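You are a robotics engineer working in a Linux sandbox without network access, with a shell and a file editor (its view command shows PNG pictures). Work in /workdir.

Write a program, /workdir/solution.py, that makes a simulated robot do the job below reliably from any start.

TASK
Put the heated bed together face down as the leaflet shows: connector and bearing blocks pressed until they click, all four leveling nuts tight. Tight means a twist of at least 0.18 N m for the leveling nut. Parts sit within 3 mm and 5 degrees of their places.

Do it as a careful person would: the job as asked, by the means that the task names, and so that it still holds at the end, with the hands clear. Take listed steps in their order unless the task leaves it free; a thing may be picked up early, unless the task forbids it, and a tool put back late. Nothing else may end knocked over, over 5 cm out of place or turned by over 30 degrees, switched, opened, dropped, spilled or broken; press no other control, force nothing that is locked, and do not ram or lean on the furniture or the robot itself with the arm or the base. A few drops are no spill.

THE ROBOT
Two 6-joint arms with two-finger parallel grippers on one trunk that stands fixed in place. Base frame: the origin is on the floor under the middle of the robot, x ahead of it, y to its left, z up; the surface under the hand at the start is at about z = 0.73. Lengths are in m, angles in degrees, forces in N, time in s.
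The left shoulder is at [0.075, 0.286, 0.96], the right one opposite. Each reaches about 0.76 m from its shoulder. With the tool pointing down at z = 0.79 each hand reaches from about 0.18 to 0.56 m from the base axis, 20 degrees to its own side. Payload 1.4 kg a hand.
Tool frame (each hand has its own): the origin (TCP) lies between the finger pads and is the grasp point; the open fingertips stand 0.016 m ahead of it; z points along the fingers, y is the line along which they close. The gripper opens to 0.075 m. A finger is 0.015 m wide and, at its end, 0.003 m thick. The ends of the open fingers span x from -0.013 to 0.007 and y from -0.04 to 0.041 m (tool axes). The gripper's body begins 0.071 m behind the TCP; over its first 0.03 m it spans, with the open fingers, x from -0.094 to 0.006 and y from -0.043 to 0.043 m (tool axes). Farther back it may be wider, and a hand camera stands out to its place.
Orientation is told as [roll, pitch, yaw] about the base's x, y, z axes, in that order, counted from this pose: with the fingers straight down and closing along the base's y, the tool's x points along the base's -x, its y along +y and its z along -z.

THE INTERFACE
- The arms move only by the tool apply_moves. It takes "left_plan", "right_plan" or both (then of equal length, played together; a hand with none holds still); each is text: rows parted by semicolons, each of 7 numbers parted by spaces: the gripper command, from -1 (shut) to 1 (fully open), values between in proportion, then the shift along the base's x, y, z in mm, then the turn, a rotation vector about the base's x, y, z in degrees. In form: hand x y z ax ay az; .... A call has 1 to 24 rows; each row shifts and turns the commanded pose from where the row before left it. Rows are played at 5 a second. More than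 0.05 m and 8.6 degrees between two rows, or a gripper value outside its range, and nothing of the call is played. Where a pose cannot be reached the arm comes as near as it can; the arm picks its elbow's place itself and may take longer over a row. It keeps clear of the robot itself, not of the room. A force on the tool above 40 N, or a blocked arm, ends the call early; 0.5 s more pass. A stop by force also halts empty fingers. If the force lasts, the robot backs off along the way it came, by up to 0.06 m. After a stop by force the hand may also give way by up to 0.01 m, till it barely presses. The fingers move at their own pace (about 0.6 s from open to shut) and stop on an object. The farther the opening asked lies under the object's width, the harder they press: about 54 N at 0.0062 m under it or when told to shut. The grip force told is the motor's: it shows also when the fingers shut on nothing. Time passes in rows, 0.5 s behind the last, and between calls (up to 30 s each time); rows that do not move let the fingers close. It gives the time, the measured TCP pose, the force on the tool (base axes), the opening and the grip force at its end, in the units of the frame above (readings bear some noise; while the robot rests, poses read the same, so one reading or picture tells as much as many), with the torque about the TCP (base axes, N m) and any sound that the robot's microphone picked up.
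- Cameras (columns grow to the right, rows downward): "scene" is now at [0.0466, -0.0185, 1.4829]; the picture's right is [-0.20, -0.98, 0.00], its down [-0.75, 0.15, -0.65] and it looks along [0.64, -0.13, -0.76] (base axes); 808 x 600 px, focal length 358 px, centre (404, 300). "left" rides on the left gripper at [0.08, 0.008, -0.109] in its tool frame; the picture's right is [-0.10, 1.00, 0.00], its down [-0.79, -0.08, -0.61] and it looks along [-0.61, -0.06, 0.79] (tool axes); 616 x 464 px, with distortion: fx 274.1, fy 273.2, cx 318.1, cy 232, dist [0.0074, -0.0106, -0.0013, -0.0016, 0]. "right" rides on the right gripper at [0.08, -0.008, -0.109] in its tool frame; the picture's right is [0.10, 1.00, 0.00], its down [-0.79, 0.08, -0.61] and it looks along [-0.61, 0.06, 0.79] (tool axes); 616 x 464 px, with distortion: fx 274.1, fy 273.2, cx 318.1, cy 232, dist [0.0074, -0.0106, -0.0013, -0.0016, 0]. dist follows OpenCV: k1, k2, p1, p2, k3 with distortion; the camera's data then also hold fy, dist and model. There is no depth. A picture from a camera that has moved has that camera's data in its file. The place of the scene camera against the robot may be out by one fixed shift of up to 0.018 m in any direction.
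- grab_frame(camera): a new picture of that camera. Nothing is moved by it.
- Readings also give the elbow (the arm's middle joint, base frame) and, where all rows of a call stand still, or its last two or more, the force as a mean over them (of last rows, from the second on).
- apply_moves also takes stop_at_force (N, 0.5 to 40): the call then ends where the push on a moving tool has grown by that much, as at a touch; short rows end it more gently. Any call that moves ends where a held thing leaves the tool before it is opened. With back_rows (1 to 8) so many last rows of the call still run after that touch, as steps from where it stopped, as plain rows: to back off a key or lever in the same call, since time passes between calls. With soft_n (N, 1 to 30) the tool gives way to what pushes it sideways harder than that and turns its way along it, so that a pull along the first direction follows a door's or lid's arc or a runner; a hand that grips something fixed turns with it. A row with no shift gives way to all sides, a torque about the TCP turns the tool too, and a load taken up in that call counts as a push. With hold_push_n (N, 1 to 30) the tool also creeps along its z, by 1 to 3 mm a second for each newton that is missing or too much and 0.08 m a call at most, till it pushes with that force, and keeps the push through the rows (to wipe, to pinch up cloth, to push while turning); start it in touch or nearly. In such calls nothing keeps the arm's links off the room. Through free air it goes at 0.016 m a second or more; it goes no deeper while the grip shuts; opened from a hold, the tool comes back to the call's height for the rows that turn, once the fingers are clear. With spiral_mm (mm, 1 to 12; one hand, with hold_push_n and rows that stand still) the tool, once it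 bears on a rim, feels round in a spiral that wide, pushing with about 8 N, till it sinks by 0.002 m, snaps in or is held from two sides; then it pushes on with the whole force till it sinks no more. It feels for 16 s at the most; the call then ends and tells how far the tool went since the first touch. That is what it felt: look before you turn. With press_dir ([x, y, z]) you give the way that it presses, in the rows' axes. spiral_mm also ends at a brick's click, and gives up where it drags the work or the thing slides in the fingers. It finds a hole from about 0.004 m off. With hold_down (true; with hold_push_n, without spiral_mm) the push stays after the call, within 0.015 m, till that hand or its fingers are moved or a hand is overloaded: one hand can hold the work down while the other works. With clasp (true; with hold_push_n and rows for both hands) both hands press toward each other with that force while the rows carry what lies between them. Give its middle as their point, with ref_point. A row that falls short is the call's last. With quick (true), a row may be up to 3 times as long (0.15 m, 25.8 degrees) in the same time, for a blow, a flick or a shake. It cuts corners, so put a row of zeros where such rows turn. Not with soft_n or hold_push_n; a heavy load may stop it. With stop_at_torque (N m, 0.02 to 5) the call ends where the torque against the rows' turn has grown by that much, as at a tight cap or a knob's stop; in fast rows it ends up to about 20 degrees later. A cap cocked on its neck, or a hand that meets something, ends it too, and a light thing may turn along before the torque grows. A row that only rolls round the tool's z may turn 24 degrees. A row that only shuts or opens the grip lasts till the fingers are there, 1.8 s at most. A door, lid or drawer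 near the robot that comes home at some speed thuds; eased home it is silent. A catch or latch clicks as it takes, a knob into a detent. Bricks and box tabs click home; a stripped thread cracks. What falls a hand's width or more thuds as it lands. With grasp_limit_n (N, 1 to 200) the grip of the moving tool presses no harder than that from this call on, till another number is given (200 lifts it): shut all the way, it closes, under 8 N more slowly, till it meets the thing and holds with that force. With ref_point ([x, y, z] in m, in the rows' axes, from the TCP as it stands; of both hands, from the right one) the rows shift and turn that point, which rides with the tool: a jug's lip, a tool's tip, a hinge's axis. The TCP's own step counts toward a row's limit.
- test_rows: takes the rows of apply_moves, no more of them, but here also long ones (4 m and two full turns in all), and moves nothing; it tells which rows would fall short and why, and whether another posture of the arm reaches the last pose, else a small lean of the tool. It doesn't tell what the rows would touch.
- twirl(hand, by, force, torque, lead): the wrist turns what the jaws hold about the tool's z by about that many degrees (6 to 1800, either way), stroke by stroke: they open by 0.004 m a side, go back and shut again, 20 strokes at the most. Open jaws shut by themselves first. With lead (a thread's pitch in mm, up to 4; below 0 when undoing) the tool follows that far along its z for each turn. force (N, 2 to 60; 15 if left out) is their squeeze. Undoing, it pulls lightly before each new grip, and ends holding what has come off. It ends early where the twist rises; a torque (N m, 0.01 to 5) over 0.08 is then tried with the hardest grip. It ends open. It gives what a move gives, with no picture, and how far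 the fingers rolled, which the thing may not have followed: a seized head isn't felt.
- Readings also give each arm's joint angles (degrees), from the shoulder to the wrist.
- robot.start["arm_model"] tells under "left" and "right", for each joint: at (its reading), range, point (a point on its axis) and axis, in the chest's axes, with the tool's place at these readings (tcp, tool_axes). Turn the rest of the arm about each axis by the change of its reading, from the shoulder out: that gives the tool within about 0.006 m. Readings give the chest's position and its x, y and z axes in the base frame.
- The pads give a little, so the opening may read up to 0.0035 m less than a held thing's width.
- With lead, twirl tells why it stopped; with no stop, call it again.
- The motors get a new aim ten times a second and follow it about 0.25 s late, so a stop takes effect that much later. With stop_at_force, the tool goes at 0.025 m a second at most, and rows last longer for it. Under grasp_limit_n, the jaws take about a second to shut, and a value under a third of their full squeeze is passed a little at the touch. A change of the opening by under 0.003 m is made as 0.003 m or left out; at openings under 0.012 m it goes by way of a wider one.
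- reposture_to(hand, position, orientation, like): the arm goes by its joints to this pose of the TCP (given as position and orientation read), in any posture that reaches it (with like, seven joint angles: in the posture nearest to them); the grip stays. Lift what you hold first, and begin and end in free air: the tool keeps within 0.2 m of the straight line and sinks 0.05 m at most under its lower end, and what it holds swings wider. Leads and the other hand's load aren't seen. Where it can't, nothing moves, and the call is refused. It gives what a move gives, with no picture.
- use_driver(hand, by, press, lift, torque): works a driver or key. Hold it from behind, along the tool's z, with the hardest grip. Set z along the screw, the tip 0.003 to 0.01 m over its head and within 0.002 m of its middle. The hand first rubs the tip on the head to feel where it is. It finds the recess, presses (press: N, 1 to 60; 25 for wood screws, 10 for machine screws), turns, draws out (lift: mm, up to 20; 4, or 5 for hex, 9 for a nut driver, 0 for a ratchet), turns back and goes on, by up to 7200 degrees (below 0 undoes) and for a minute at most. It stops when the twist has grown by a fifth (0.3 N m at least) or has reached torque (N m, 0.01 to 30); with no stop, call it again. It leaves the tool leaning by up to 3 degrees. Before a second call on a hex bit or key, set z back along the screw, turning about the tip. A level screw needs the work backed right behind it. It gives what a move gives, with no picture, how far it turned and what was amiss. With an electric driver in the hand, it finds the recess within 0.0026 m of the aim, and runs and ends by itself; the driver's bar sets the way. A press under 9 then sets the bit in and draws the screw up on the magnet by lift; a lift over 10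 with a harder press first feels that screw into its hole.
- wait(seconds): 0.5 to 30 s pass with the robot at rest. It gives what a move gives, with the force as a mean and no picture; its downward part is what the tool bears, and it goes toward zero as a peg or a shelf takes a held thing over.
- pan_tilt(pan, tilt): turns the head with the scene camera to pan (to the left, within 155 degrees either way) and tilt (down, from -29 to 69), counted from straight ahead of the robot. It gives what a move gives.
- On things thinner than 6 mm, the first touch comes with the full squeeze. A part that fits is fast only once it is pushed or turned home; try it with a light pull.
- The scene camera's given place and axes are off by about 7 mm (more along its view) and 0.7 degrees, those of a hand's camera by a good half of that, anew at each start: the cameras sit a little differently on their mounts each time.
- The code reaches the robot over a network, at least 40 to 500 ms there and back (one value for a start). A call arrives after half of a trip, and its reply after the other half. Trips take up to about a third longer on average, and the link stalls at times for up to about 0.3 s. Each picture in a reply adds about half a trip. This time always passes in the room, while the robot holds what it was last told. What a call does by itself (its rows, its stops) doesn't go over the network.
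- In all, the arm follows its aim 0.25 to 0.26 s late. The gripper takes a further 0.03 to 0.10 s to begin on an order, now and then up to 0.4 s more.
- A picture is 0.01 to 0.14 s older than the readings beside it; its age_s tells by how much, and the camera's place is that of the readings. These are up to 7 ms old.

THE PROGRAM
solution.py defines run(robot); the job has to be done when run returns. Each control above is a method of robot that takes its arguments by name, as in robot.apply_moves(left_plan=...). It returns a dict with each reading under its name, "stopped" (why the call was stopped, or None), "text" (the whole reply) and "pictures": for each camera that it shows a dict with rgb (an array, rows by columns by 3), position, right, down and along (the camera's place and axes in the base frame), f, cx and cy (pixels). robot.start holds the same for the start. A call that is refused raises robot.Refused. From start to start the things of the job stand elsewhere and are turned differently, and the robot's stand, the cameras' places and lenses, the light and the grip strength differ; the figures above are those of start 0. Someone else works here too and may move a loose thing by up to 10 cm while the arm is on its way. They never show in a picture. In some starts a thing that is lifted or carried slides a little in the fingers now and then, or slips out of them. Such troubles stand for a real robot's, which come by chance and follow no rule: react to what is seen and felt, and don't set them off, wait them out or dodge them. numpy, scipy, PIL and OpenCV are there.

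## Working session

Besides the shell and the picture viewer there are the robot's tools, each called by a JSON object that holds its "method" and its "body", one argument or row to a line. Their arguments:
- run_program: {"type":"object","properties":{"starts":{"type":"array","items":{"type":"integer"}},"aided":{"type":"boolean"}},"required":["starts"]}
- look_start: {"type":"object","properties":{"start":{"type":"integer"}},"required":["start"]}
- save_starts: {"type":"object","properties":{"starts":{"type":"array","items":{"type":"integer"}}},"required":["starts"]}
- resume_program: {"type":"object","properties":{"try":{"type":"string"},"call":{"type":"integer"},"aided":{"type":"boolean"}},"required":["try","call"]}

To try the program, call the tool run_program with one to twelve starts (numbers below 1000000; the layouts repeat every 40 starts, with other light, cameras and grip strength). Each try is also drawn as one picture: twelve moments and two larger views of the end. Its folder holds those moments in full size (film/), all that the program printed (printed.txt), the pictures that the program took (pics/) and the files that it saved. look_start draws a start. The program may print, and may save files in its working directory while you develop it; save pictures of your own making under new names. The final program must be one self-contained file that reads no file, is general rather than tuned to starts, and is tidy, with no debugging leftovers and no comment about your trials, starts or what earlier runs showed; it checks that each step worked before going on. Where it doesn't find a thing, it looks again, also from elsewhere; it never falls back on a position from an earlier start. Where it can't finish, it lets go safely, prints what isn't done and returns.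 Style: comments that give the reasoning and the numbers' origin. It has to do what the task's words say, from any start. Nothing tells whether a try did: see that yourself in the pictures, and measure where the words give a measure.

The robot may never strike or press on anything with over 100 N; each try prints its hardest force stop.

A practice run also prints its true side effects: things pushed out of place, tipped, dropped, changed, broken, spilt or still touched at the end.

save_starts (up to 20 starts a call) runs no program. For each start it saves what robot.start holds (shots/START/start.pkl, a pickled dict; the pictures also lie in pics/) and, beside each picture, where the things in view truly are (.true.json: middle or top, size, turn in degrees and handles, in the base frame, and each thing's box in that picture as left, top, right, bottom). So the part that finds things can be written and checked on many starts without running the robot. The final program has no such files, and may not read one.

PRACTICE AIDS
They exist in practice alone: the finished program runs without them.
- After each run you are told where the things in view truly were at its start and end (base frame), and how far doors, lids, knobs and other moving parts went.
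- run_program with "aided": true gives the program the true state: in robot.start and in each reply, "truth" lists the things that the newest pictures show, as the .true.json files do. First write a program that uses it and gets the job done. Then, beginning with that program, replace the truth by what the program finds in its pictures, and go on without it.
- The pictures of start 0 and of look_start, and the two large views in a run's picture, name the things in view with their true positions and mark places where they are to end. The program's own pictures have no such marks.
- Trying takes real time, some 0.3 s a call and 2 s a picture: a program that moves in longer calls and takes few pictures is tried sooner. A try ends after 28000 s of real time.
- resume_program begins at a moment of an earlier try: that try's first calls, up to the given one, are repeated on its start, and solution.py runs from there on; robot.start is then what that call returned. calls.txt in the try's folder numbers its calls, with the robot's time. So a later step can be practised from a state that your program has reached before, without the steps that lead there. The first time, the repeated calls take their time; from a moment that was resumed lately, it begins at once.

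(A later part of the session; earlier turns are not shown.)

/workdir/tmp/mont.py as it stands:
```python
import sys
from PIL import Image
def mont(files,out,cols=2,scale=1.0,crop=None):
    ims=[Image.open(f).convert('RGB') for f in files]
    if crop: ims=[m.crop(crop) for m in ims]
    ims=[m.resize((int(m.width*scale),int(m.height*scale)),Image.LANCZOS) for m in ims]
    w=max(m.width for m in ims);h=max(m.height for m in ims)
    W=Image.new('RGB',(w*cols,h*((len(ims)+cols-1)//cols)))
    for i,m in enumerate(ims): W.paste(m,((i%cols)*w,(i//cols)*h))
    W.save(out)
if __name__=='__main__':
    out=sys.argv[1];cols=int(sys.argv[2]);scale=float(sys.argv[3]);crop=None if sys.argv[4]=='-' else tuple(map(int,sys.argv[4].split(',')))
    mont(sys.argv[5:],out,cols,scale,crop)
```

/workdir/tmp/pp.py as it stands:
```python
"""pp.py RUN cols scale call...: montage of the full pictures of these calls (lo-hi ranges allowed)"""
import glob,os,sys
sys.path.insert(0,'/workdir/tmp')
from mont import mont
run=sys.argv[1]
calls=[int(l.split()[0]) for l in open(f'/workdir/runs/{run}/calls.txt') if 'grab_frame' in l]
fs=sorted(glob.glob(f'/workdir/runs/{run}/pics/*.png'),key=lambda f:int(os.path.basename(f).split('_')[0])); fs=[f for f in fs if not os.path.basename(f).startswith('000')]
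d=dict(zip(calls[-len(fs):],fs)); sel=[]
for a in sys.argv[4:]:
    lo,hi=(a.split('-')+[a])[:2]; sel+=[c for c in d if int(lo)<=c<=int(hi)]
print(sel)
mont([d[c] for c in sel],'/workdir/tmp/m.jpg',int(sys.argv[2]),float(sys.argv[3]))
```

View /workdir/tmp/m.jpg

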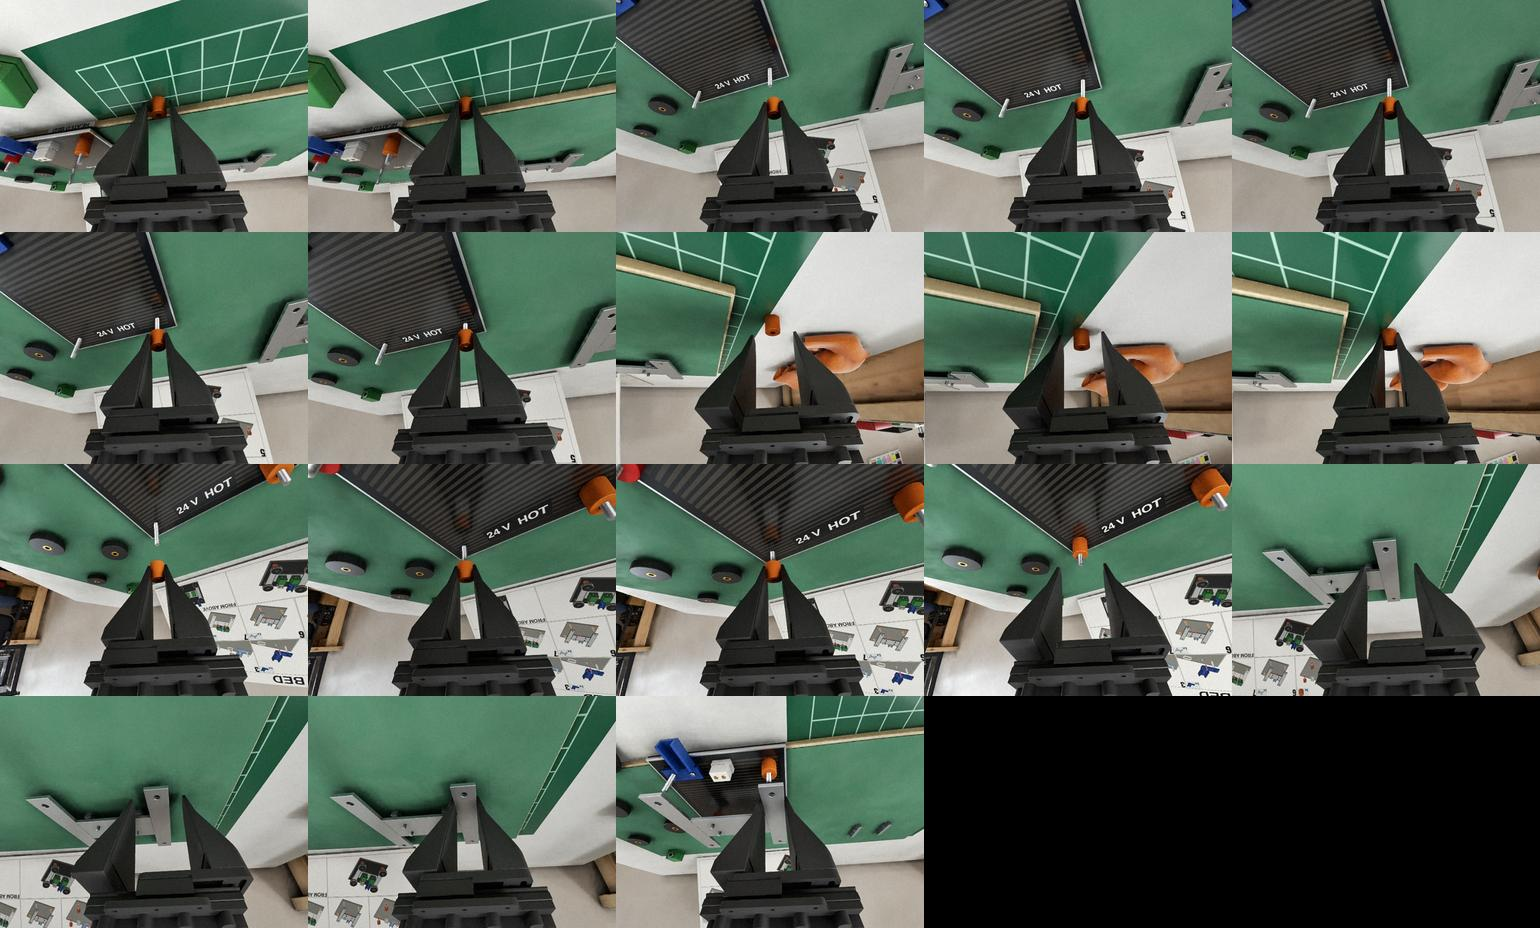

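```bash
cd /workdir
grep -n "" runs/037_start71/log.txt | sed -n '432,470p' | cut -c1-190; echo; grep -n "" runs/037_start74/log.txt | sed -n '384,410p' | cut -c1-190; echo;  grep -n "" runs/037_start77/log.txt | sed -n '308,350p' | cut -c1-190
```

```text
432:  take leveling nut 0.77 [ 0.8  0.2 -0.  -0.  -0.  -0. ] 0 open 61.0 room 9.8 gap [ 1.4  0.5  0.5  0.8 -0.9 -0.6] #1244 TRUE-mine [-1.   0.4 -0.3] tilt 0 yaw 0
433:  shut 36.7 38.0 31.2
434:   look 0.81 0  moved [ 1.2  0.  -0.  -0.   0.1  0. ] 0 #1248 TRUE-mine [-0.   1.1  0.7] tilt 0 yaw -0
435:   look 0.76 62  moved [0. 0. 0. 0. 0. 0.] 1 #1253 TRUE-mine [-1.5  1.7  1.5] tilt 1 yaw -0
436:   look 0.69 55  moved [0. 0. 0. 0. 0. 0.] 0 #1258 TRUE-mine [-1.5  1.6  0.9] tilt 0 yaw -0
437:   look 0.71 62  moved [0. 0. 0. 0. 0. 0.] 0 #1263 TRUE-mine [-1.6 -0.1  0.8] tilt 1 yaw 0
438:   look 0.69 60  moved [0. 0. 0. 0. 0. 0.] 0 #1267 TRUE-mine [-2.   0.8  0.9] tilt 0 yaw 0
439:  try 2278.7 looks 4 miss [ 0.  -1.5  0.  -0.6  0.7  1.8] height 4.14
440:   look 0.65 56 S moved [0. 0. 0. 0. 0. 0.] 0 #1271 TRUE-mine [-2.2  1.1  0.4] tilt 1 yaw -0
441:  at [-0.9 -0.9  7.6 -0.6  0.9  1.4] read [-0.9 -1.2  6.5] [-3.6, 1.2, 2.8]
442:   depth fix [ 0.5 -0.4 -0.5]
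443:  spanner left 2.68 tilt 17.0 az 90.0 -90.0
444:  nut 2306.3 0.06 121 [-0.3  0.2  5.   0.   0.   0. ] gap [ -0.5  -1.8 -15.1] #1279 TRUE-mine [-14.4  22.9 -11. ] tilt 143 yaw 0
445:TROUBLE the leveling nut or the plate is not where it should be @ do do screw_down approach look 2306.3 assemble do
446:  in place? carriage 0.91 [-0.2  0.5  1.   0.4 -0.3  0.2] 120 #1287 TRUE-mine [-1.   0.   0.2] tilt 0 yaw 0
447:  in place? leveling nut 0.11 [ 0.  -0.1  0.3 -0.1 -1.2 -0. ] 113 #1289 TRUE-mine [-14.4  22.9 -16. ] tilt 143 yaw 0
448:  in place? leveling nut 0.08 [ 0.1  0.3 -0.3 -1.1  0.4  0. ] 64 #1291 TRUE-mine [-14.4  22.9 -16. ] tilt 143 yaw 0
449:spots leveling nut [(0.92, 585, -200), (0.86, 315, -145), (0.55, 373, 142), (0.44, 325, -163), (0.43, 483, 190), (0.4, 543, 575)]
450:examine leveling nut False 0.31 [372.5 142.5 752. ] [374.8 152.6 761. ] tilt 90.0 #1309 TRUE-mine [84.7 39.4 16. ] tilt 0 yaw 0
451:examine leveling nut True 0.26 [372.5 142.5 752. ] [364.1 138.1 778.5] tilt 68.46 #1312 TRUE-mine [95.  54.3 -1.5] tilt 0 yaw 0
452:examine leveling nut False 0.27 [542.5 575.  740. ] [538.1 565.9 735.1] tilt 90.0 #1316 TRUE-mine [ -69.3 -377.3   41.9] tilt 0 yaw -0
453:examine leveling nut True 0.28 [542.5 575.  740. ] [517.6 570.  745. ] tilt 63.61 #1318 TRUE-mine [ -48.7 -381.    32. ] tilt 0 yaw -0
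454:examine leveling nut False 0.12 [390. 540. 740.] [389.6 554.5 736.2] tilt 0.0 #1322 TRUE-mine [  78.9 -362.6   40.8] tilt 0 yaw 0
455:examine leveling nut True 0.1 [390. 540. 740.] [380.8 550.5 738.9] tilt 75.74 #1324 TRUE-mine [  87.6 -358.4   38.1] tilt 0 yaw -0
456:examine leveling nut False 0.11 [570. 580. 740.] [569.5 576.3 736.2] tilt 0.0 #1328 TRUE-mine [-100.4 -388.5   40.8] tilt 0 yaw -0
457:examine leveling nut True 0.14 [570. 580. 740.] [547.3 574.7 734.1] tilt 62.44 #1330 TRUE-mine [ -78.3 -386.3   42.9] tilt 0 yaw -0
458:spots leveling nut [(0.93, 585, -203), (0.86, 315, -143), (0.54, 470, 185), (0.53, 468, 162), (0.51, 538, 572), (0.46, 488, 87)]
459:examine leveling nut False 0.27 [537.5 572.5 740. ] [524.6 570.4 736.9] tilt 90.0 #1349 TRUE-mine [ -55.7 -381.5   40.1] tilt 0 yaw 0
460:examine leveling nut True 0.22 [537.5 572.5 740. ] [512.4 569.8 752.1] tilt 117.12 #1351 TRUE-mine [ -43.6 -380.7   24.9] tilt 0 yaw -0
461:examine leveling nut False 0.25 [500.  582.5 740. ] [503.6 573.  730.2] tilt 90.0 #1355 TRUE-mine [ -34.7 -383.6   46.8] tilt 0 yaw 0
462:examine leveling nut True 0.15 [500.  582.5 740. ] [501.7 561.1 753. ] tilt 24.51 #1357 TRUE-mine [ -33.1 -371.6   24. ] tilt 0 yaw 0
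463:examine leveling nut False 0.24 [445.  577.5 740. ] [449.  570.4 759.1] tilt 90.0 #1361 TRUE-mine [  19.8 -379.8   17.9] tilt 0 yaw 0
464:examine leveling nut True 0.15 [445.  577.5 740. ] [471.9 579.1 726.7] tilt 77.76 #1364 TRUE-mine [  -2.9 -389.    50.3] tilt 0 yaw -0
465:examine leveling nut False 0.08 [ 315.  -432.5  740. ] [ 306.1 -419.5  758.1] tilt 90.0 #1369 TRUE-mine [  3.5 279.  -14.1] tilt 36 yaw -0
466:examine leveling nut True 0.18 [ 315.  -432.5  740. ] [ 319.  -415.3  757.5] tilt 64.72 #1372 TRUE-mine [ -9.4 274.5 -13.5] tilt 36 yaw 0
467:SAVED c10_1372 call 1372 cpu 176.22
468:===== 2500.3 leveling nut final cost 1.86 left from [ 321.  -140.6  746.3] 38.25 to [486.3  83.8 773.8] 0.0 tilts 16.13 24.0 [-3.7  0.  15.9] 38.0 [-26.  42.  93.  19.  -2.  -1.]
469:  take leveling nut 0.76 [-1.5 -0.5  0.   0.  -0.   5.3] 0 open 66.0 room 7.0 gap [  1.9  -3.7 -32.6  -0.5  -0.2   5.5] #1378 TRUE-mine [-3.7  0.7 -2.3] tilt 36 yaw 0
470:  take leveling nut 0.56 [ 1.5  0.1 -0.  -0.   0.  -1. ] 0 open 66.0 room 7.0 gap [ 1.6  0.6  0.5  0.9  1.  -0.5] #1397 TRUE-mine [-5.2  0.5 -2.3] tilt 36 yaw 0

384:  take leveling nut 0.5 [-1.3 -0.5  0.   0.   0.   1. ] 0 open 66.0 room 13.48 gap [  0.5  -0.6 -32.4  -0.2  -0.5   1.2] #1077 TRUE-mine [1.1 3.2 0. ] tilt 90 yaw 0
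385:  take leveling nut 0.52 [ 0.2  0.1 -0.   0.  -0.  -0.6] 0 open 66.0 room 13.48 gap [ 0.6  0.3  0.6 -0.3 -0.2 -0.5] #1079 TRUE-mine [0.9 3.2 0. ] tilt 90 yaw -0
386:  shut 36.6 38.0 31.3
387:   look 0.54 0  moved [ 0.   0.1 -0.  -0.   0.1  0.2] 0 #1082 TRUE-mine [1.1 3.2 0. ] tilt 90 yaw 0
388:   look 0.71 127  moved [0. 0. 0. 0. 0. 0.] 1 #1086 TRUE-mine [-1.6 -1.1  3.6] tilt 179 yaw 0
389:   look 0.71 103  moved [0. 0. 0. 0. 0. 0.] 0 #1091 TRUE-mine [-1.9 -1.   3.1] tilt 179 yaw 0
390:   look 0.71 99  moved [0. 0. 0. 0. 0. 0.] 0 #1094 TRUE-mine [-1.6 -0.8  3.3] tilt 180 yaw -0
391:  try 2444.4 looks 3 miss [ 0.   0.4  0.   0.4 -0.4  0.2] height 2.72
392:   look 0.64 98 S moved [0. 0. 0. 0. 0. 0.] 0 #1096 TRUE-mine [-1.2 -0.6  3.3] tilt 179 yaw -0
393:  at [-1.4  1.4  5.7  0.8 -0.   0.2] read [-1.2  1.7  5.2] [-1.5, -0.9, 3.6]
394:   depth fix [ 0.5  1.  -0.2]
395:  spanner right 3.03 tilt 17.0 az 75.0 -75.0
396:  nut 2462.8 0.21 121 [-0.3 -0.   5.3  0.4  0.  -0. ] gap [ -1.1  -0.6 -15.5] #1103 TRUE-mine [-4.   0.7  7. ] tilt 158 yaw 0
397:TROUBLE the leveling nut or the plate is not where it should be @ do do screw_down approach look 2462.8 assemble do
398:  in place? carriage 0.91 [-0.7 -0.2  0.3  0.7 -0.4 -0.1] 114 #1111 TRUE-mine [-1.   0.   0.2] tilt 0 yaw 0
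399:  in place? leveling nut 0.5 [-0.4 -0.8 -2.3 -0.8 -2.5 -0. ] 47 #1113 TRUE-mine [-4.   0.7  2. ] tilt 158 yaw 0
400:  in place? leveling nut 0.26 [-1.1 -0.  -0.6 -0.5 -1.9 -0. ] 130 #1115 TRUE-mine [-4.   0.7  2. ] tilt 158 yaw 0
401:spots leveling nut [(0.65, 420, -80), (0.58, 488, 20), (0.58, 370, 17), (0.48, 503, -45), (0.46, 388, 42), (0.46, 480, 47)]
402:examine leveling nut False 0.36 [487.5  20.  752. ] [479.8  13.5 761. ] tilt 90.0 #1134 TRUE-mine [-3.8 34.  16. ] tilt 0 yaw 0
403:examine leveling nut True 0.35 [487.5  20.  752. ] [484.6   9.2 768.2] tilt 117.57 #1137 TRUE-mine [-8.7 38.5  8.8] tilt 0 yaw -0
404:examine leveling nut False 0.38 [387.5  42.5 752. ] [390.8  30.2 759.4] tilt 0.0 #1141 TRUE-mine [-20.8 -12.1  17.6] tilt 0 yaw -0
405:examine leveling nut True 0.44 [387.5  42.5 752. ] [402.2  45.4 760.6] tilt 66.89 #1143 TRUE-mine [-32.2 -27.3  16.4] tilt 0 yaw -0
406:SAVED c12_1143 call 1143 cpu 120.11
407:SKIP 12
408:TROUBLE no grip brings the leveling nut to its place @ do do mount choose_carry 2561.4 assemble do
409:  in place? carriage 0.89 [-0.9 -0.9  1.2  0.2  0.2 -0.2] 98 #1151 TRUE-mine [-1.   0.   0.2] tilt 0 yaw 0
410:spots leveling nut [(0.68, 420, -85), (0.67, 393, 35), (0.61, 490, 17), (0.56, 420, -55), (0.53, 390, 0), (0.48, 510, -55)]

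308:SAVED c11_858 call 858 cpu 80.82
309:===== 1502.2 leveling nut final cost 1.14 right from [ 378.9 -362.9  748.2] 0.0 to [ 382.6 -138.4  773.8] 0.0 tilts 12.0 12.0 [-2.4  0.  18.9] 38.0 [ 28.  30. 111.  27.  -4.  -7.]
310:  take leveling nut 0.67 [-0.2  0.4 -0.   0.  -0.   0. ] 66 open 66.0 room 14.0 gap [ -0.8   1.1 -15.2   0.    0.1  -0. ] #862 TRUE-mine [-1.3 -0.8 -0.2] tilt 0 yaw -0
311:  take leveling nut 0.62 [ 0.4  0.4 -0.  -0.  -0.  -0. ] 60 open 66.0 room 14.0 gap [ 1.3  0.5  0.4 -0.1 -0.2  0.1] #864 TRUE-mine [-1.5 -1.  -0.2] tilt 0 yaw -0
312:  shut 36.6 38.0 34.6
313:   look 0.75 58  moved [ 0.4 -0.3 -0.  -0.  -0.  -0. ] 0 #867 TRUE-mine [-1.9 -1.1  1. ] tilt 1 yaw -0
314:   look 0.69 136  moved [0. 0. 0. 0. 0. 0.] 1 #871 TRUE-mine [-0.4 -0.1  0.6] tilt 0 yaw 0
315:   look 0.58 134  moved [0. 0. 0. 0. 0. 0.] 0 #874 TRUE-mine [-0.4 -0.3  1.7] tilt 0 yaw 0
316:  try 1523.7 looks 2 miss [-0.7  0.   0.  -0.2  0.2  0.7] height 2.33
317:   look 0.54 118 S moved [0. 0. 0. 0. 0. 0.] 0 #878 TRUE-mine [-0.4  0.4  1.3] tilt 0 yaw -0
318:  at [-1.7  0.3  6.7 -0.   0.4  0. ] read [-2.2  0.4  6.7] [-1.6, -0.5, 5.6]
319:   depth fix [ 1.   0.4 -1.1]
320:  spanner right 2.46 tilt 12.0 az 90.0 -90.0
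321:  nut 1548.0 0.09 88 [-0.2 -0.2  4.4  0.  -0.   0. ] gap [ -1.3   1.2 -14.9] #886 TRUE-mine [-32.  15. -25.] tilt 167 yaw -0
322:TROUBLE the leveling nut or the plate is not where it should be @ do do screw_down approach look 1548.0 assemble do
323:  in place? carriage 0.92 [-0.7 -0.3 -0.2  1.1  0.6  0. ] 131 #894 TRUE-mine [-1.   0.   0.2] tilt 0 yaw -0
324:  in place? leveling nut 0.09 [0.1 0.1 0.2 0.4 0.3 0. ] 100 #896 TRUE-mine [-32.  15. -30.] tilt 167 yaw -0
325:  in place? leveling nut 0.2 [ 0.3  0.3  0.1  0.4  1.9 -0. ] 110 #898 TRUE-mine [-32.  15. -30.] tilt 167 yaw -0
326:spots leveling nut [(0.89, 633, -355), (0.69, 493, -165), (0.53, 560, 597), (0.53, 480, -193), (0.47, 520, 597), (0.46, 383, 597)]
327:examine leveling nut False 0.31 [ 492.5 -165.   752. ] [ 492.6 -158.4  748.2] tilt 0.0 #916 TRUE-mine [-13.1 -28.8  28.8] tilt 0 yaw 0
328:examine leveling nut True 0.57 [ 492.5 -165.   752. ] [ 480.7 -185.9  775.8] tilt 130.62 #918 TRUE-mine [-1.2 -1.5  1.2] tilt 0 yaw -0
329:examine leveling nut False 0.13 [560.  597.5 740. ] [573.5 612.5 736.2] tilt 0.0 #923 TRUE-mine [ -45.1 -701.8   40.8] tilt 0 yaw 0
330:examine leveling nut True 0.11 [560.  597.5 740. ] [557.6 589.2 747.1] tilt 57.49 #926 TRUE-mine [ -29.2 -678.5   29.9] tilt 0 yaw 0
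331:examine leveling nut False 0.12 [520.  597.5 740. ] [502.7 592.1 776.8] tilt 90.0 #932 TRUE-mine [  25.7 -681.4    0.2] tilt 0 yaw 0
332:examine leveling nut True 0.11 [520.  597.5 740. ] [525.4 586.3 763.5] tilt 90.0 #934 TRUE-mine [   3.  -675.6   13.5] tilt 0 yaw -0
333:examine leveling nut False 0.39 [382.5 597.5 740. ] [388.3 609.3 726.1] tilt 90.0 #940 TRUE-mine [ 140.1 -698.8   50.9] tilt 0 yaw 0
334:examine leveling nut True 0.29 [382.5 597.5 740. ] [405.4 606.2 712.9] tilt 90.0 #943 TRUE-mine [ 123.  -695.7   64.1] tilt 0 yaw 0
335:spots leveling nut [(0.88, 630, -355), (0.66, 495, -173), (0.56, 480, -193), (0.53, 548, -65), (0.42, 370, -133), (0.31, 425, -48)]
336:examine leveling nut False 0.25 [547.5 -65.  752. ] [550.4 -77.1 741.7] tilt 96.76 #960 TRUE-mine [-21.2 -12.2  35.3] tilt 0 yaw -0
337:examine leveling nut True 0.43 [547.5 -65.  752. ] [544.4 -88.5 765.7] tilt 28.16 #962 TRUE-mine [-15.2  -0.8  11.3] tilt 0 yaw -0
338:SAVED c11_962 call 962 cpu 101.52
339:===== 1681.5 leveling nut final cost 3.44 right from [544.4 -88.5 765.7] 28.16 to [ 381.4 -137.6  773.8] 0.0 tilts 17.54 36.0 [-5.3  0.  16.8] 38.0 [ 27.  18. 139. -12.   2.   7.]
340:  take leveling nut 0.64 [-6.   0.7 -0.2  0.   0.  -0.3] 21 open 66.0 room 5.99 gap [ -5.9  -2.  -36.9  -0.3   0.2  -0.4] #966 TRUE-mine [-9.2 -1.5 11.5] tilt 0 yaw -0
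341:  take leveling nut 0.65 [ 2.1  0.6  0.   0.  -0.  -0.9] 29 open 66.0 room 5.99 gap [ 1.9  0.5  0.2  0.  -1.1 -0.7] #990 TRUE-mine [-11.3  -2.1  11.5] tilt 0 yaw 0
342:  shut 36.6 38.0 35.2
343:   look 0.0 25  moved [0. 0. 0. 0. 0. 0.] 0 #998 TRUE-mine [-10.1  -2.5  11.7] tilt 0 yaw 0
344:SKIP 11
345:TROUBLE the leveling nut does not sit in the fingers as it should @ do do mount take look 1724.5 assemble do
346:   look 0.23 None  moved [0. 0. 0. 0. 0. 0.] 7 #1002 TRUE-mine [-24.   -5.9  11.1] tilt 3 yaw -0
347:  set [ 7.2  4.1 -0.5  1.3 -1.2 -0.1]
348:examine leveling nut False 0.77 [551.5 -84.6 765.2] [538.2 -89.8 776.4] tilt 0.0 #1014 TRUE-mine [-9.4  0.8  0.6] tilt 0 yaw 0
349:TROUBLE the leveling nut is not where it was set down 1747.8 assemble take_stock free_hand set_down
350:  in place? carriage 0.88 [-0.3 -0.2  1.6 -1.1 -0.2 -0.3] 120 #1027 TRUE-mine [-1.   0.   0.2] tilt 0 yaw -0
```

```bash
cd /workdir && cat src/15_parts.py && cat src/75_handling.py
```

```text
# ---------------------------------------------------------------------------
# The things of the job, in mm, measured by fitting edges in close-up pictures.
# A part's origin is under its middle (the relief's: under its stud hole), as it
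# stands in the assembly. The plate's origin is the middle of its upper face,
# with the socket towards +y. The board's +y points away from the robot.
# ---------------------------------------------------------------------------

# Heights are counted from the plate, which the cameras measure best; the table is "at about 0.73".
TABLE_Z, BOARD_Z, PLATE_Z = 0.730, 0.742, 0.7488
STUDS = [(-55, 55), (55, 55), (55, -55), (-55, -55)]
SOCKET = (5, 60)
BOARD = Shape([(-350, 350, -150, 150, -12, 0)], step=20)
BOARD_HALF = BOARD.corners[:, :2].max(0)
PLATE = Shape([(-75, 75, -75, 75, -6.8, 0), (-5.4, 15.4, 53.1, 66.9, 0, 7)],
              [(x, y, 2.7, 0, 31) for x, y in STUDS] + [(-32, 55, 2.5, 0, 7)], step=4)
# The leaflet leans back by 27 degrees from a foot 50 mm behind the board; here as four steps.
LEAFLET = Shape([(-260, 260, 185 + z / 2, 400, -12, z + 65) for z in (0, 65, 130, 195)], step=100)
# The two rails on which the carriage waits, in its axes.
RAILS = Shape([(x - 5, x + 5, -32, 32, -9, -0.5) for x in (-29, 29)], step=20)


class Kind:
    """A kind of part. rests: the ways it can lie, as turns from upright. period: the turn about its upright
    after which it looks the same, 0 if it is round. spot: its radius as a spot of colour on the table.
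    holds: where it can be pinched: the turn of the closing line from its y, its width there, and points in
    the middle between the pads, each with a cost for being a poorer one."""

    def __init__(self, name, count, shape, rests, period, spot, holds):
        self.name, self.count, self.shape, self.period, self.spot = name, count, shape, rad(period), spot * MM
        self.rests, self.holds = [rot(rad(r)) for r in rests], holds


def spacer_shape(height):
    return Shape(rods=[(0, 0, 7.8, 0, height)], rings=[((0, 0, z), 2.8, 2) for z in (0, height)])


UPRIGHT, OVER, ON_X, ON_Y = (0, 0, 0), (180, 0, 0), (0, 90, 0), (90, 0, 0)
RELIEF = Kind("strain relief", 1,
              Shape([(-9, 32, -8, 8, 0, 4.8), (13.6, 30.5, 8, 38, 0, 4), (13.6, 16, 8, 38, 0, 13),
                     (28.1, 30.5, 8, 38, 0, 13)],
                    rings=[((x, 0, z), 2.8, 2) for x in (0, 23) for z in (0, 4.8)], step=2),
              [UPRIGHT, (0, 100, 0), (153, 0, 0), OVER, ON_Y, (-90, 0, 0)], 360, 18,
              [(90, 16.9, {(22, 17, 8): 0, (22, 23, 8): 0.3, (22, 30, 7): 1}),
               (0, 16, {(-2, 0, 5): 0.5, (2, 0, 5): 0.5})])
CONNECTOR = Kind("connector", 1,
                 Shape([(-9, 9, -6, 6, 7, 20), (-8, 8, -4.5, 4.5, 0, 7)],
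                       rings=[((x, 0, 20), 1.8, 2) for x in (-4.2, 4.2)], step=1.3),
                 [UPRIGHT, OVER, ON_X, ON_Y], 180, 11,
                 [(0, 12, {(0, 0, 15): 0}), (90, 18, {(0, 0, 15): 0, (0, -2.5, 14): 0.4, (0, 2.5, 14): 0.4})])
SHORT_SPACER = Kind("short spacer", 1, spacer_shape(13), [UPRIGHT, ON_Y], 0, 9, [(0, 16, {(0, 0, 7.5): 0})])
TALL_SPACER = Kind("tall spacer", 3, spacer_shape(18), [UPRIGHT, ON_Y], 0, 10,
                   [(0, 16, {(0, 0, 9): 0, (0, 0, 12): 0.1})])
CARRIAGE = Kind("carriage", 1,
                Shape([(44, 66, -66, 66, 0, 4), (-66, -44, -66, 66, 0, 4), (-44, 44, -22, 22, 0, 4)],
                      [(x, y, 2, 4, 10) for x in (-22, 22) for y in (-10, 10)],
                      [((x, y, 4), 2.9, 2) for x, y in STUDS], step=4),
                [UPRIGHT], 180, 0,
                [(0, 44, {(0, 0, 3): 0}), (90, 22, {(x, y, 3): 1.5 for x in (-55, 55) for y in (-42, 42)})])
# A block is 26 x 32 x 25, but its rounded edges show a little further in.
SEAM = [(12.6 * x, 15.85 * y, 6.8) for x, y in ((1, 1), (-1, 1), (-1, -1), (1, -1))]
BLOCK = Kind("bearing block", 2,
             Shape([(-12.6, 12.6, -15.85, 15.85, 0, 24.55)],
                   rings=[((0, y, 16.2), r, 1) for y in (-16.7, 16.7) for r in (3.8, 7.6)],
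                   lines=list(zip(SEAM, SEAM[1:] + SEAM[:1])), step=2),
             [UPRIGHT, OVER, ON_X, ON_Y], 180, 17, [(0, 32, {(0, 0, 14): 0}), (90, 26, {(0, 0, 14): 0})])
NUT = Kind("leveling nut", 4,
           Shape(rods=[(0, 0, 19, 3, 12.4), (0, 0, 7, 0, 3)], rings=[((0, 0, 12.6), r, 2) for r in (2.5, 4.9)], step=2),
           [UPRIGHT, OVER, ON_Y], 0, 19, [(0, 38, {(0, 0, 7.7): 0, (0, 0, 9.5): 0.4})])
KINDS = (RELIEF, CONNECTOR, SHORT_SPACER, TALL_SPACER, CARRIAGE, BLOCK, NUT)
# How high over their seats these sit before they are pressed in or screwed down.
START_HEIGHTS = {CONNECTOR: 1.5 * MM, BLOCK: 1.5 * MM, NUT: 5 * MM}


class Part:
    def __init__(self, kind, T):
        self.kind, self.pose = kind, T
        self.raised, self.tight = 0.0, False  # once mounted: how high it still sits, and whether it is done with

    @property
    def centre(self):
        return apply(self.pose, self.kind.shape.centre)


def lowest(kind, T):
    return apply(T, kind.shape.corners)[:, 2].min()


def highest(kind, T):
    return apply(T, kind.shape.corners)[:, 2].max()


def finger(opening, side):
    """The corners of one finger, in mm: 3 mm thick at its tip, 26 mm at its root on the camera's side."""
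    return np.array([(x, side * (opening / MM / 2 + y), z) for x, z, thick in
                     ((6.5, 16, 3), (-7, 16, 3), (6.5, -58, 26), (-94, -58, 9)) for y in (0, thick)])


@functools.lru_cache(None)
def gripper_points(opening_mm):
    """Points on the skin of the hand, close together near the fingertips; and for each, how far it has to keep
    from things beside it and below it. That grows by 4 in 100 from the tips, for a lean of 2 degrees, and
    beyond the fingers also makes up for the gaps between the points."""
    points = []
    for side in (1, -1):
        corners = finger(opening_mm * MM, side)
        for z in (16, 13, 10, 6, 2, -3, -9, -16, -24, -34, -46, -58):
            share = (16 - z) / 74
            near = corners[0:2] + share * (corners[4:6] - corners[0:2])
            far = corners[2:4] + share * (corners[6:8] - corners[2:4])
            points += [a + t * (b - a) for a, b in zip(near, far) for t in np.linspace(0, 1, 3 + int(6 * share))]
    on_fingers = len(points)
    points += itertools.product(np.linspace(-94, 6, 5), np.linspace(-45, 45, 4), (-62, -101))  # body
    points += itertools.product((-76, -12), (-32, 32), (-140, -200))                           # wrist
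    camera = rot_y(rad(-38))  # a 30 mm cube behind the lens, which sits 8 mm to one side or the other
    points += [camera @ p + (80, 0, -109) for p in itertools.product((-16, 16), (-25, 0, 25), (1, -32))]
    points = np.array(points, float)
    lean = 0.04 * np.maximum(np.hypot(points[:, 0], points[:, 2] - 16) - 7, 0)
    beyond = np.arange(len(points)) >= on_fingers
    return points * MM, (lean + 8 * beyond) * MM, (1.2 + lean + 2 * beyond) * MM


# ---------------------------------------------------------------------------
# Taking and setting down. Squeezes are in N: a light one first, so that a part is
# centred rather than flipped; a firm one, in which parts do not slide; and the
# hardest, for pressing.
# ---------------------------------------------------------------------------

LIGHT, FIRM, HARDEST = 10, 35, 200
TCP, TIPS = np.zeros(3), np.array([0, 0, 16 * MM])


def grips_it(arm, width):
    """The pads give by up to 3.5 mm; a part that sits askew reads a little wider."""
    return -5 * MM < arm.opening - width < 2.5 * MM


def hover_over(arm, terrain, T, opening, least):
    """Brings the open hand over T, at least that high and with 9 mm of room, which a glide's end needs."""
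    heights = least + np.arange(0, 50, 4) * MM
    ways = [shifted(T, height * UP) for height in heights if arm.solve(shifted(T, height * UP), -RESERVE) is not None]
    if not ways:
        raise Trouble(f"the {arm.side} hand does not reach {T[:3, 3].round(2)}")
    travel(arm, arm.reach(ways[np.minimum(terrain.room(ways, opening), 9 * MM).argmax()]), exact=True)


def descend(arm, T, room):
    """Straight down to T. A glide may stray by some mm; with less room than that the way is made in pulses."""
    if room > 9 * MM:
        straight(arm, T, free=True)
    else:
        for height in np.arange(-arm.gap(T, TCP)[2], 3 * MM, -5 * MM):
            arm.aim(shifted(T, height * UP), TCP, (max(0.4 * room, MM), rad(3), rad(3)), (-2 * MM, 2 * MM), 4)
    settle(arm, T)


def settle(arm, T):
    arm.aim(T, TCP, (1.2 * MM, rad(2.5), rad(2.5)), (-1.2 * MM, 0.9 * MM), 5)


def fit_held(sight, expected, point, fresh, swings):
    """The pose of a part that is pinched at that point of its own, and how well it fits. The pads leave it two
    ways to move: to slide between them, and to swing about the closing line. fresh: they have just shut on it.
    swings: from which to search the whole length of the pads."""
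    closing, pinch = sight.view.tool[:3, 1], apply(expected, point)
    level = unit(np.cross(closing, UP))
    axes = np.array([level, closing, np.cross(level, closing)]).T  # level between the pads, across them, up
    doubt = functools.partial(spread, axes=axes, lever=apply(expected, sight.shape.centre) - pinch)
    if fresh:  # it still stands on the table
        starts = [shifted(expected, axes @ (a, b, 0) * MM) for a in np.arange(-3, 3.1, 0.75) for b in range(-2, 3)]
        start = max(starts, key=lambda T: sight.score(T) - 0.015 * norm((T - expected)[:3, 3]) / MM)
        return refine([sight], start, doubt((0.7, 1, 0.02), (0.1, 0.1, 0.4)), reaches=(3, 2, 1.5))
    # What lies behind the part draws its edges this way and that, so only a clear gain counts; for a swing, which
    # a single picture tells least, a larger one.
    fits = [(sight.score(expected) + 0.09, expected, sight.score(expected))]
    starts = [(expected, 0.04, (0.05, 0.3, 0.4))]
    for swing in swings:
        swung = turned(expected, rot(closing * swing), pinch)
        slides = (shifted(swung, axes[:, 2] * slide) for slide in np.arange(-12, 6.1, 0.75) * MM)
        starts.append((max(slides, key=sight.score), 0, (0.1, 0.5, 1)))
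    for (start, bonus, shift), turn in itertools.product(starts, (0.1, 2)):
        T, score = refine([sight], start, doubt(shift, (0.2, turn, 0.2)), reaches=(3, 2, 1.5))
        change = difference(T @ pose(p=point), expected @ pose(p=point))
        slide, swing = norm(change[:3]) / MM, deg(norm(change[3:]))
        fits.append((score + bonus - 0.007 * slide - 0.004 * swing - min(0.04 * swing, 0.1), T, score))
    return max(fits, key=lambda fit: fit[0])[1:]


class Hold:
    """A part in a hand. seen: its pose in the hand camera's axes, which no error of the arm's model touches."""

    def __init__(self, cell, part, carry):
        self.cell, self.part, self.carry, self.arm, self.kind = cell, part, carry, carry.arm, part.kind
        # The squeeze has turned the part square to the pads and centred it, more exactly than a picture tells.
        T = inverse(self.arm.tool()) @ part.pose
        pinch, square = apply(T, carry.point), turn_onto(T[:3, :3] @ carry.tool[:3, 1], np.eye(3)[1])
        self.on_tool = shifted(turned(T, square, pinch), -pinch * (0, 1, 0))
        self.seen = inverse(self.arm.camera()) @ self.pose
        self.view = self.first_score = None
        self.earlier_sounds = len(cell.sounds)

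    @property
    def snapped(self):
        """Whether the part has been heard to snap in, and not to pop out again."""
        return self.cell.sounds[self.earlier_sounds:][-1:] in (["snap"], ["click"])

    @property
    def pose(self):
        return self.arm.tool() @ self.on_tool

    @property
    def point(self):
        return self.on_tool[:3, 3]

    def tool_for(self, T):
        return T @ inverse(self.on_tool)

    def suits(self, tool, terrain):
        """Whether the hand reaches that pose and has room there."""
        return self.arm.solve(tool, -RESERVE) is not None and terrain.room([tool], self.carry.width)[0] > -MM

    def look(self, slid=False, **options):
        """Measures the part in the fingers, and the plate in the same picture. Gives the part's pose.
        slid: it may have slid or swung, being carried or pressed."""
        if not grips_it(self.arm, self.carry.width):
            raise Trouble(f"the {self.kind.name} has slipped out of the fingers")
        fresh, swings = self.view is None, []
        view = self.view = self.cell.look(self.arm, [(self.kind.shape, self.pose)], **options)
        sight, expected = Sight(view, self.kind, self.cell.assembly()), view.pose @ self.seen
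        if not fresh:  # chance edges can pass for a swung part, so that is tried only if it fits less well than it did
            kept = sight.score(expected) / self.first_score
            swings = rad(np.arange(-27, 28, 9)) if kept < 0.5 + 0.25 * slid else [0.0] * slid
        T, score = fit_held(sight, expected, self.carry.point, fresh, swings)
        self.first_score = self.first_score or max(score, FITS)
        shot(view, self.kind, T, f'{score:.2f} {view.on_plate}')  #D
        P('   look', score, view.on_plate, 'S' * options.get('strained', 0), 'moved', sighted(self, difference(T, expected)), len(swings), truth_gap(self.cell, Part(self.kind, T)))  #D
        if score < 0.15:
            raise Trouble(f"the {self.kind.name} does not sit in the fingers as it should")
        self.seen, self.part.pose = inverse(view.pose) @ T, T
        if options.get("strained"):
            self.on_tool = self.on_tool @ inverse(expected) @ T
        else:
            self.on_tool = inverse(self.arm.tool()) @ T
        return T

    def misjudged(self, off, doubt):
        """A picture tells the part's distance from the camera only to some 1.5 mm. Touching something tells more:
        off is how far it was last seen from where it must be, doubt how well that is known in x, y and z (mm).
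        Gives the slide along the line of sight that makes up for it."""
        ray, weights = unit(self.part.centre - self.view.eye), np.array(doubt, float) ** -2
        return ray * np.clip(-(ray * weights) @ off / ((ray * weights) @ ray + 1.5 ** -2), -4 * MM, 4 * MM)

    def correct(self, slide):
        self.part.pose = shifted(self.part.pose, slide)
        self.seen = inverse(self.view.pose) @ self.part.pose
        self.on_tool = shifted(self.on_tool, self.view.tool[:3, :3].T @ slide)
        P('   depth fix', slide * 1e3)  #D

    def loosen(self, place):
        """Opens the fingers a little for a moment, in which the part settles at that place on the plate."""
        self.arm.set_opening(self.carry.width + 3 * MM)
        self.arm.set_opening(0)
        self.view = self.cell.look(self.arm, [(self.kind.shape, self.pose)], strained=True, at_plate=True)
        self.part.pose = self.cell.plate @ place
        self.seen, self.on_tool = (inverse(T) @ self.part.pose for T in (self.view.pose, self.view.tool))
        P('  loosened', self.arm.opening * 1e3, self.view.on_plate, truth_gap(self.cell, self.part))  #D

    def travel(self, tool):
        travel(self.arm, self.arm.reach(tool), apply(self.on_tool, self.kind.shape.corners), exact=True)

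    def lift(self, height):
        """Straight up, or down, by that much."""
        if self.snapped:
            raise Trouble(f"the {self.kind.name} is fast, and would take the bed along")
        return straight(self.arm, shifted(self.arm.tool(), height * UP), 4 * MM)

    def let_go(self):
        """Opens as far as there is room, and leaves straight upwards. The part has to be entered where it is."""
        opening, _ = Terrain(self.cell.things()).best_opening(self.arm.tool(), self.carry.width)
        self.arm.set_opening(opening)
        self.cell.hold = None
        rise(self.arm, 35 * MM)


def take(cell, part, carry):
    """Picks the part up. It is measured once more from above, as it may have been moved, and from between the
    fingers, where the camera's own place no longer matters."""
    arm, kind, part.pose = cell.use(carry.arm), part.kind, carry.start
    terrain = Terrain(cell.things(), carry.bold)
    opening, room = terrain.best_opening(part.pose @ carry.tool, carry.width)
    arm.set_opening(opening, LIGHT)
    cell.doubtful.append(part)
    tips = hand_points(part.pose @ carry.tool, opening)[:, 2].min()
    hover_over(arm, terrain, part.pose @ carry.tool, opening, highest(kind, part.pose) + 5 * MM - tips)
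    for above in (True, False):
        view = cell.look(arm)
        doubt = spread((2, 2, 0.02), (0.02, 0.02, 3))  # a single picture tells nothing new of height and lean
        sights = [Sight(view, kind, cell.assembly())]
        starts = [part.pose, *likely_poses(sights, [part.pose[:3, :3]], part.centre, (9 if above else 5) * MM, 1)]
        (T, score), other = (refine(sights, start, doubt) for start in starts)
        T, score = other if other[1] > score + 0.05 else (T, score)
        P('  take', kind.name, score, mmdeg(difference(T, part.pose)), view.on_plate, 'open', opening * 1e3, 'room', room * 1e3, 'gap', mmdeg(arm.gap(T @ carry.tool, TCP)), truth_gap(cell, Part(kind, T))); shot(view, kind, T, f'take {score:.2f}')  #D
        if above and score < 0.3:
            raise Trouble(f"the {kind.name} is no longer where it was")
        if score > 0.3:
            part.pose = T
        if above:
            descend(arm, part.pose @ carry.tool, room)
    settle(arm, part.pose @ carry.tool)
    arm.set_opening(0)
    arm.set_opening(0, FIRM)
    P('  shut', arm.opening * 1e3, carry.width * 1e3, arm.reading('grip_force'))  #D
    if not grips_it(arm, carry.width):
        arm.set_opening(opening)
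        raise Trouble(f"the fingers did not get hold of the {kind.name}")
    cell.loose.remove(part)
    hold = cell.hold = Hold(cell, part, carry)
    hold.look()
    rise(arm, 25 * MM)
    return hold


def set_down(hold, goal):
    """Sets the part down at that pose, with the hand as it was planned, and makes sure how it came to lie."""
    cell, arm, kind = hold.cell, hold.arm, hold.kind
    planned, terrain = goal @ hold.carry.tool, Terrain(cell.things())
    hold.travel(shifted(planned, 20 * MM * UP))
    with contextlib.suppress(Trouble):  # however it sits, this is the way to put it right
        hold.look(slid=True)
    # If the part has swung in the fingers, the hand makes up for that as far as it has room.
    swing = rotvec(hold.tool_for(goal)[:3, :3] @ planned[:3, :3].T)
    for share in (1, 0.6, 0.3, 0):
        tool = turned(planned, rot(share * swing), goal[:3, 3])
        tool = shifted(tool, (lowest(kind, goal) - lowest(kind, tool @ hold.on_tool)) * UP)
        if hold.suits(tool, terrain):
            break
    straight(arm, shifted(tool, 6 * MM * UP), 5 * MM)
    arm.aim(tool, hold.point, (3 * MM, rad(2), rad(8)), (1.5 * MM, 6 * MM), 4)
    arm.lower(3 * MM - arm.gap(tool, hold.point)[2], hold.point)
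    P('  set', mmdeg(difference(hold.pose, goal)))  #D
    hold.part.pose = hold.pose
    cell.loose.append(hold.part)
    cell.doubtful.append(hold.part)
    hold.let_go()
    cell.loose.remove(hold.part)
    part = examine(cell, kind, hold.part.centre, thorough=True)
    if part is None:
        raise Trouble(f"the {kind.name} is not where it was set down")
    return part
```

```bash
cd /workdir && cat > tmp/nz.py <<'E'
import re,sys,glob
for f in sorted(glob.glob(f'/workdir/runs/{sys.argv[1]}_*/log.txt')):
    L=open(f).read().splitlines(); cur=None
    for i,l in enumerate(L):
        if l.startswith('====='): cur=l if ('nut' in l and 'final' in l) else None
        if cur and l.startswith('  at '):
            at=[float(x) for x in re.search(r'\[(.*?)\]',l).group(1).split()]; rd=[float(x) for x in re.search(r'read \[(.*?)\]',l).group(1).split()]
            tm=[float(x) for x in re.search(r'TRUE-mine \[(.*?)\]',L[i-1]).group(1).split()]
            nxt=[x for x in L[i+1:i+5] if x.startswith('  nut') or x.startswith('  try')]
            res='next try' if not nxt or nxt[0].startswith('  try') else re.search(r'TRUE-mine.*',nxt[0]).group(0)
            print(f.split('/')[-2][-2:],re.search(r'tilts \S+ (\S+)',cur).group(1),'at',at[:3],'read z',rd[2],'T-m',tm,'true z %.1f'%(at[2]+tm[2]),L[i-1].split()[1],'->',res)
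E
python3 tmp/nz.py 037
```

```text
63 12.0 at [-1.6, 0.3, 8.8] read z 7.0 T-m [-0.9, -0.2, -0.8] true z 8.0 0.65 -> next try
63 12.0 at [1.5, 0.3, 4.3] read z 4.5 T-m [-1.1, -1.2, 0.7] true z 5.0 0.64 -> TRUE-mine [-0.1 -0.1  5. ] tilt 0 yaw 0
63 18.0 at [2.0, -0.2, 3.9] read z 3.3 T-m [-1.2, -2.0, 1.1] true z 5.0 0.68 -> TRUE-mine [ 0.1 -0.5  5. ] tilt 0 yaw 0
63 18.0 at [2.3, 0.8, 4.5] read z 3.4 T-m [-1.8, 0.8, 0.5] true z 5.0 0.78 -> TRUE-mine [0.7 1.3 5. ] tilt 0 yaw 0
63 12.0 at [-1.1, 0.5, 6.3] read z 4.8 T-m [0.3, -0.4, -1.3] true z 5.0 0.66 -> TRUE-mine [-0.7  0.3  5. ] tilt 0 yaw 0
66 24.0 at [-1.2, 0.0, 6.1] read z 5.8 T-m [-0.3, -0.8, -1.1] true z 5.0 0.76 -> TRUE-mine [-1. -0.  5.] tilt 0 yaw 0
66 18.0 at [-1.6, -0.3, 8.2] read z 7.1 T-m [-0.1, -0.7, -0.2] true z 8.0 0.69 -> TRUE-mine [1. 1. 5.] tilt 0 yaw 0
66 30.0 at [3.6, -1.0, 8.4] read z 7.6 T-m [-1.0, 3.2, 0.6] true z 9.0 0.63 -> next try
66 30.0 at [-1.4, -3.0, 7.7] read z 6.8 T-m [-0.0, 3.1, -0.7] true z 7.0 0.62 -> TRUE-mine [2.1 3.  8. ] tilt 14 yaw 0
66 30.0 at [7.6, -1.8, 10.1] read z 9.6 T-m [-2.5, -0.2, 1.9] true z 12.0 0.73 -> next try
66 30.0 at [2.7, -0.8, 4.9] read z 5.3 T-m [-3.4, -2.5, 2.1] true z 7.0 0.67 -> TRUE-mine [-0.8  1.   5. ] tilt 1 yaw 0
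66 30.0 at [0.7, 0.2, 5.1] read z 4.3 T-m [-0.6, -1.7, -0.1] true z 5.0 0.71 -> TRUE-mine [-0.  -1.1  5. ] tilt 0 yaw 0
69 30.0 at [1.0, -0.8, 5.0] read z 4.2 T-m [-1.4, 0.6, -0.0] true z 5.0 0.68 -> TRUE-mine [1.  0.2 5. ] tilt 0 yaw 0
69 18.0 at [0.3, -0.6, 4.3] read z 4.3 T-m [-0.3, 0.7, 0.7] true z 5.0 0.6 -> TRUE-mine [0.1 0.  5. ] tilt 0 yaw 0
69 18.0 at [-1.2, -0.4, 5.7] read z 5.1 T-m [0.9, 1.6, -0.7] true z 5.0 0.59 -> TRUE-mine [0.  0.9 5. ] tilt 0 yaw 0
69 18.0 at [0.6, -0.2, 5.2] read z 4.6 T-m [-0.7, -0.0, -0.2] true z 5.0 0.66 -> TRUE-mine [-0. -0.  5.] tilt 0 yaw 0
71 12.0 at [-1.1, 0.8, 8.3] read z 6.4 T-m [-1.5, -0.4, -0.3] true z 8.0 0.66 -> next try
71 12.0 at [-0.6, -0.1, 6.1] read z 4.3 T-m [0.1, 0.6, -1.1] true z 5.0 0.68 -> TRUE-mine [-0.5  0.5  5. ] tilt 0 yaw 0
71 18.0 at [-0.9, -0.9, 7.6] read z 6.5 T-m [-2.2, 1.1, 0.4] true z 8.0 0.65 -> TRUE-mine [-14.4  22.9 -11. ] tilt 143 yaw 0
71 24.0 at [-1.2, -0.5, 6.4] read z 5.3 T-m [0.8, -1.3, -1.4] true z 5.0 0.61 -> TRUE-mine [-0.4 -1.1  5. ] tilt 0 yaw 0
71 18.0 at [-0.4, -0.1, 5.5] read z 4.8 T-m [-0.8, 1.0, -0.5] true z 5.0 0.54 -> TRUE-mine [0.1 0.7 5. ] tilt 0 yaw 0
72 18.0 at [0.1, -0.6, 4.9] read z 4.9 T-m [-0.5, 0.6, 0.1] true z 5.0 0.72 -> TRUE-mine [ 1.  -0.7  5. ] tilt 0 yaw 0
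72 30.0 at [0.9, -0.1, 4.4] read z 4.1 T-m [-0.7, -0.2, 0.6] true z 5.0 0.76 -> TRUE-mine [0.2 0.  5. ] tilt 0 yaw -0
72 18.0 at [0.6, 0.1, 5.2] read z 4.5 T-m [-0.6, -1.5, -0.2] true z 5.0 0.75 -> TRUE-mine [ 0.  -1.1  5. ] tilt 0 yaw 0
72 18.0 at [0.1, 0.1, 5.6] read z 4.4 T-m [0.6, 1.0, -0.6] true z 5.0 0.65 -> TRUE-mine [0.8 1.  5. ] tilt 0 yaw -0
74 18.0 at [0.6, 0.1, 4.3] read z 3.8 T-m [-1.1, -0.1, 0.7] true z 5.0 0.62 -> TRUE-mine [-0.7  0.3  5. ] tilt 0 yaw 0
74 30.0 at [-0.2, 1.3, 7.5] read z 6.9 T-m [-1.6, -1.8, 0.5] true z 8.0 0.7 -> TRUE-mine [0.3 0.7 5. ] tilt 0 yaw 0
74 18.0 at [1.2, 0.1, 4.1] read z 3.3 T-m [-1.4, -0.1, 0.9] true z 5.0 0.67 -> TRUE-mine [-0.7  1.   5. ] tilt 0 yaw 0
74 48.0 at [-1.4, 1.4, 5.7] read z 5.2 T-m [-1.2, -0.6, 3.3] true z 9.0 0.64 -> TRUE-mine [-4.   0.7  7. ] tilt 158 yaw 0
75 36.0 at [1.6, -0.6, 4.3] read z 3.2 T-m [-1.5, -1.4, 0.7] true z 5.0 0.66 -> TRUE-mine [ 0.1 -0.4  5. ] tilt 0 yaw -0
75 18.0 at [1.0, -0.2, 3.6] read z 3.1 T-m [-0.7, 0.8, 1.4] true z 5.0 0.68 -> TRUE-mine [0.3 1.  5. ] tilt 0 yaw -0
75 12.0 at [0.6, -0.9, 5.7] read z 4.2 T-m [0.4, 0.9, -0.7] true z 5.0 0.63 -> TRUE-mine [ 0.  -0.1  5. ] tilt 0 yaw 0
75 18.0 at [0.5, 0.3, 4.9] read z 4.3 T-m [-0.2, -0.6, 0.1] true z 5.0 0.67 -> TRUE-mine [-0.1 -0.   5. ] tilt 0 yaw -0
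76 18.0 at [1.1, -0.3, 4.2] read z 4.0 T-m [-1.1, -0.4, 0.8] true z 5.0 0.71 -> TRUE-mine [ 0. -1.  5.] tilt 0 yaw -0
76 18.0 at [0.5, -0.1, 5.1] read z 4.1 T-m [-0.7, -0.1, -0.1] true z 5.0 0.67 -> TRUE-mine [-0.  -0.1  5. ] tilt 0 yaw 0
76 12.0 at [0.1, -0.1, 5.0] read z 4.5 T-m [0.7, 0.1, -0.0] true z 5.0 0.6 -> TRUE-mine [0.9 0.  5. ] tilt 0 yaw 0
76 18.0 at [-0.4, 0.2, 7.6] read z 7.5 T-m [-0.6, -1.8, 0.4] true z 8.0 0.68 -> TRUE-mine [0.  0.1 5. ] tilt 0 yaw 0
77 18.0 at [0.9, 0.0, 4.6] read z 3.5 T-m [-1.3, -0.8, 0.4] true z 5.0 0.69 -> TRUE-mine [-0.5 -0.3  5. ] tilt 0 yaw -0
77 18.0 at [0.1, -1.2, 5.8] read z 4.5 T-m [-1.0, 0.8, -0.8] true z 5.0 0.66 -> TRUE-mine [-0. -0.  5.] tilt 0 yaw -0
77 12.0 at [-1.7, 0.3, 6.7] read z 6.7 T-m [-0.4, 0.4, 1.3] true z 8.0 0.54 -> TRUE-mine [-32.  15. -25.] tilt 167 yaw -0
77 24.0 at [0.3, -0.6, 7.8] read z 6.6 T-m [-2.0, -1.3, 0.2] true z 8.0 0.72 -> next try
77 24.0 at [1.7, 0.5, 4.1] read z 3.6 T-m [-1.0, -1.1, 0.9] true z 5.0 0.7 -> TRUE-mine [-0.3  0.6  5. ] tilt 0 yaw -0
78 30.0 at [-0.4, -0.1, 5.9] read z 4.5 T-m [0.3, 0.0, -0.9] true z 5.0 0.72 -> TRUE-mine [0. 0. 5.] tilt 0 yaw 0
78 18.0 at [0.9, -0.1, 2.8] read z 3.7 T-m [-1.0, 1.0, 2.2] true z 5.0 0.66 -> TRUE-mine [-0. -0.  5.] tilt 0 yaw -0
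78 24.0 at [0.1, -0.1, 6.8] read z 6.9 T-m [0.1, -0.1, 0.2] true z 7.0 0.61 -> TRUE-mine [-0.  0.  5.] tilt 0 yaw 0
78 18.0 at [1.2, 0.1, 4.8] read z 3.9 T-m [-0.8, -0.8, 0.2] true z 5.0 0.68 -> TRUE-mine [0.  0.1 5. ] tilt 0 yaw -0
```

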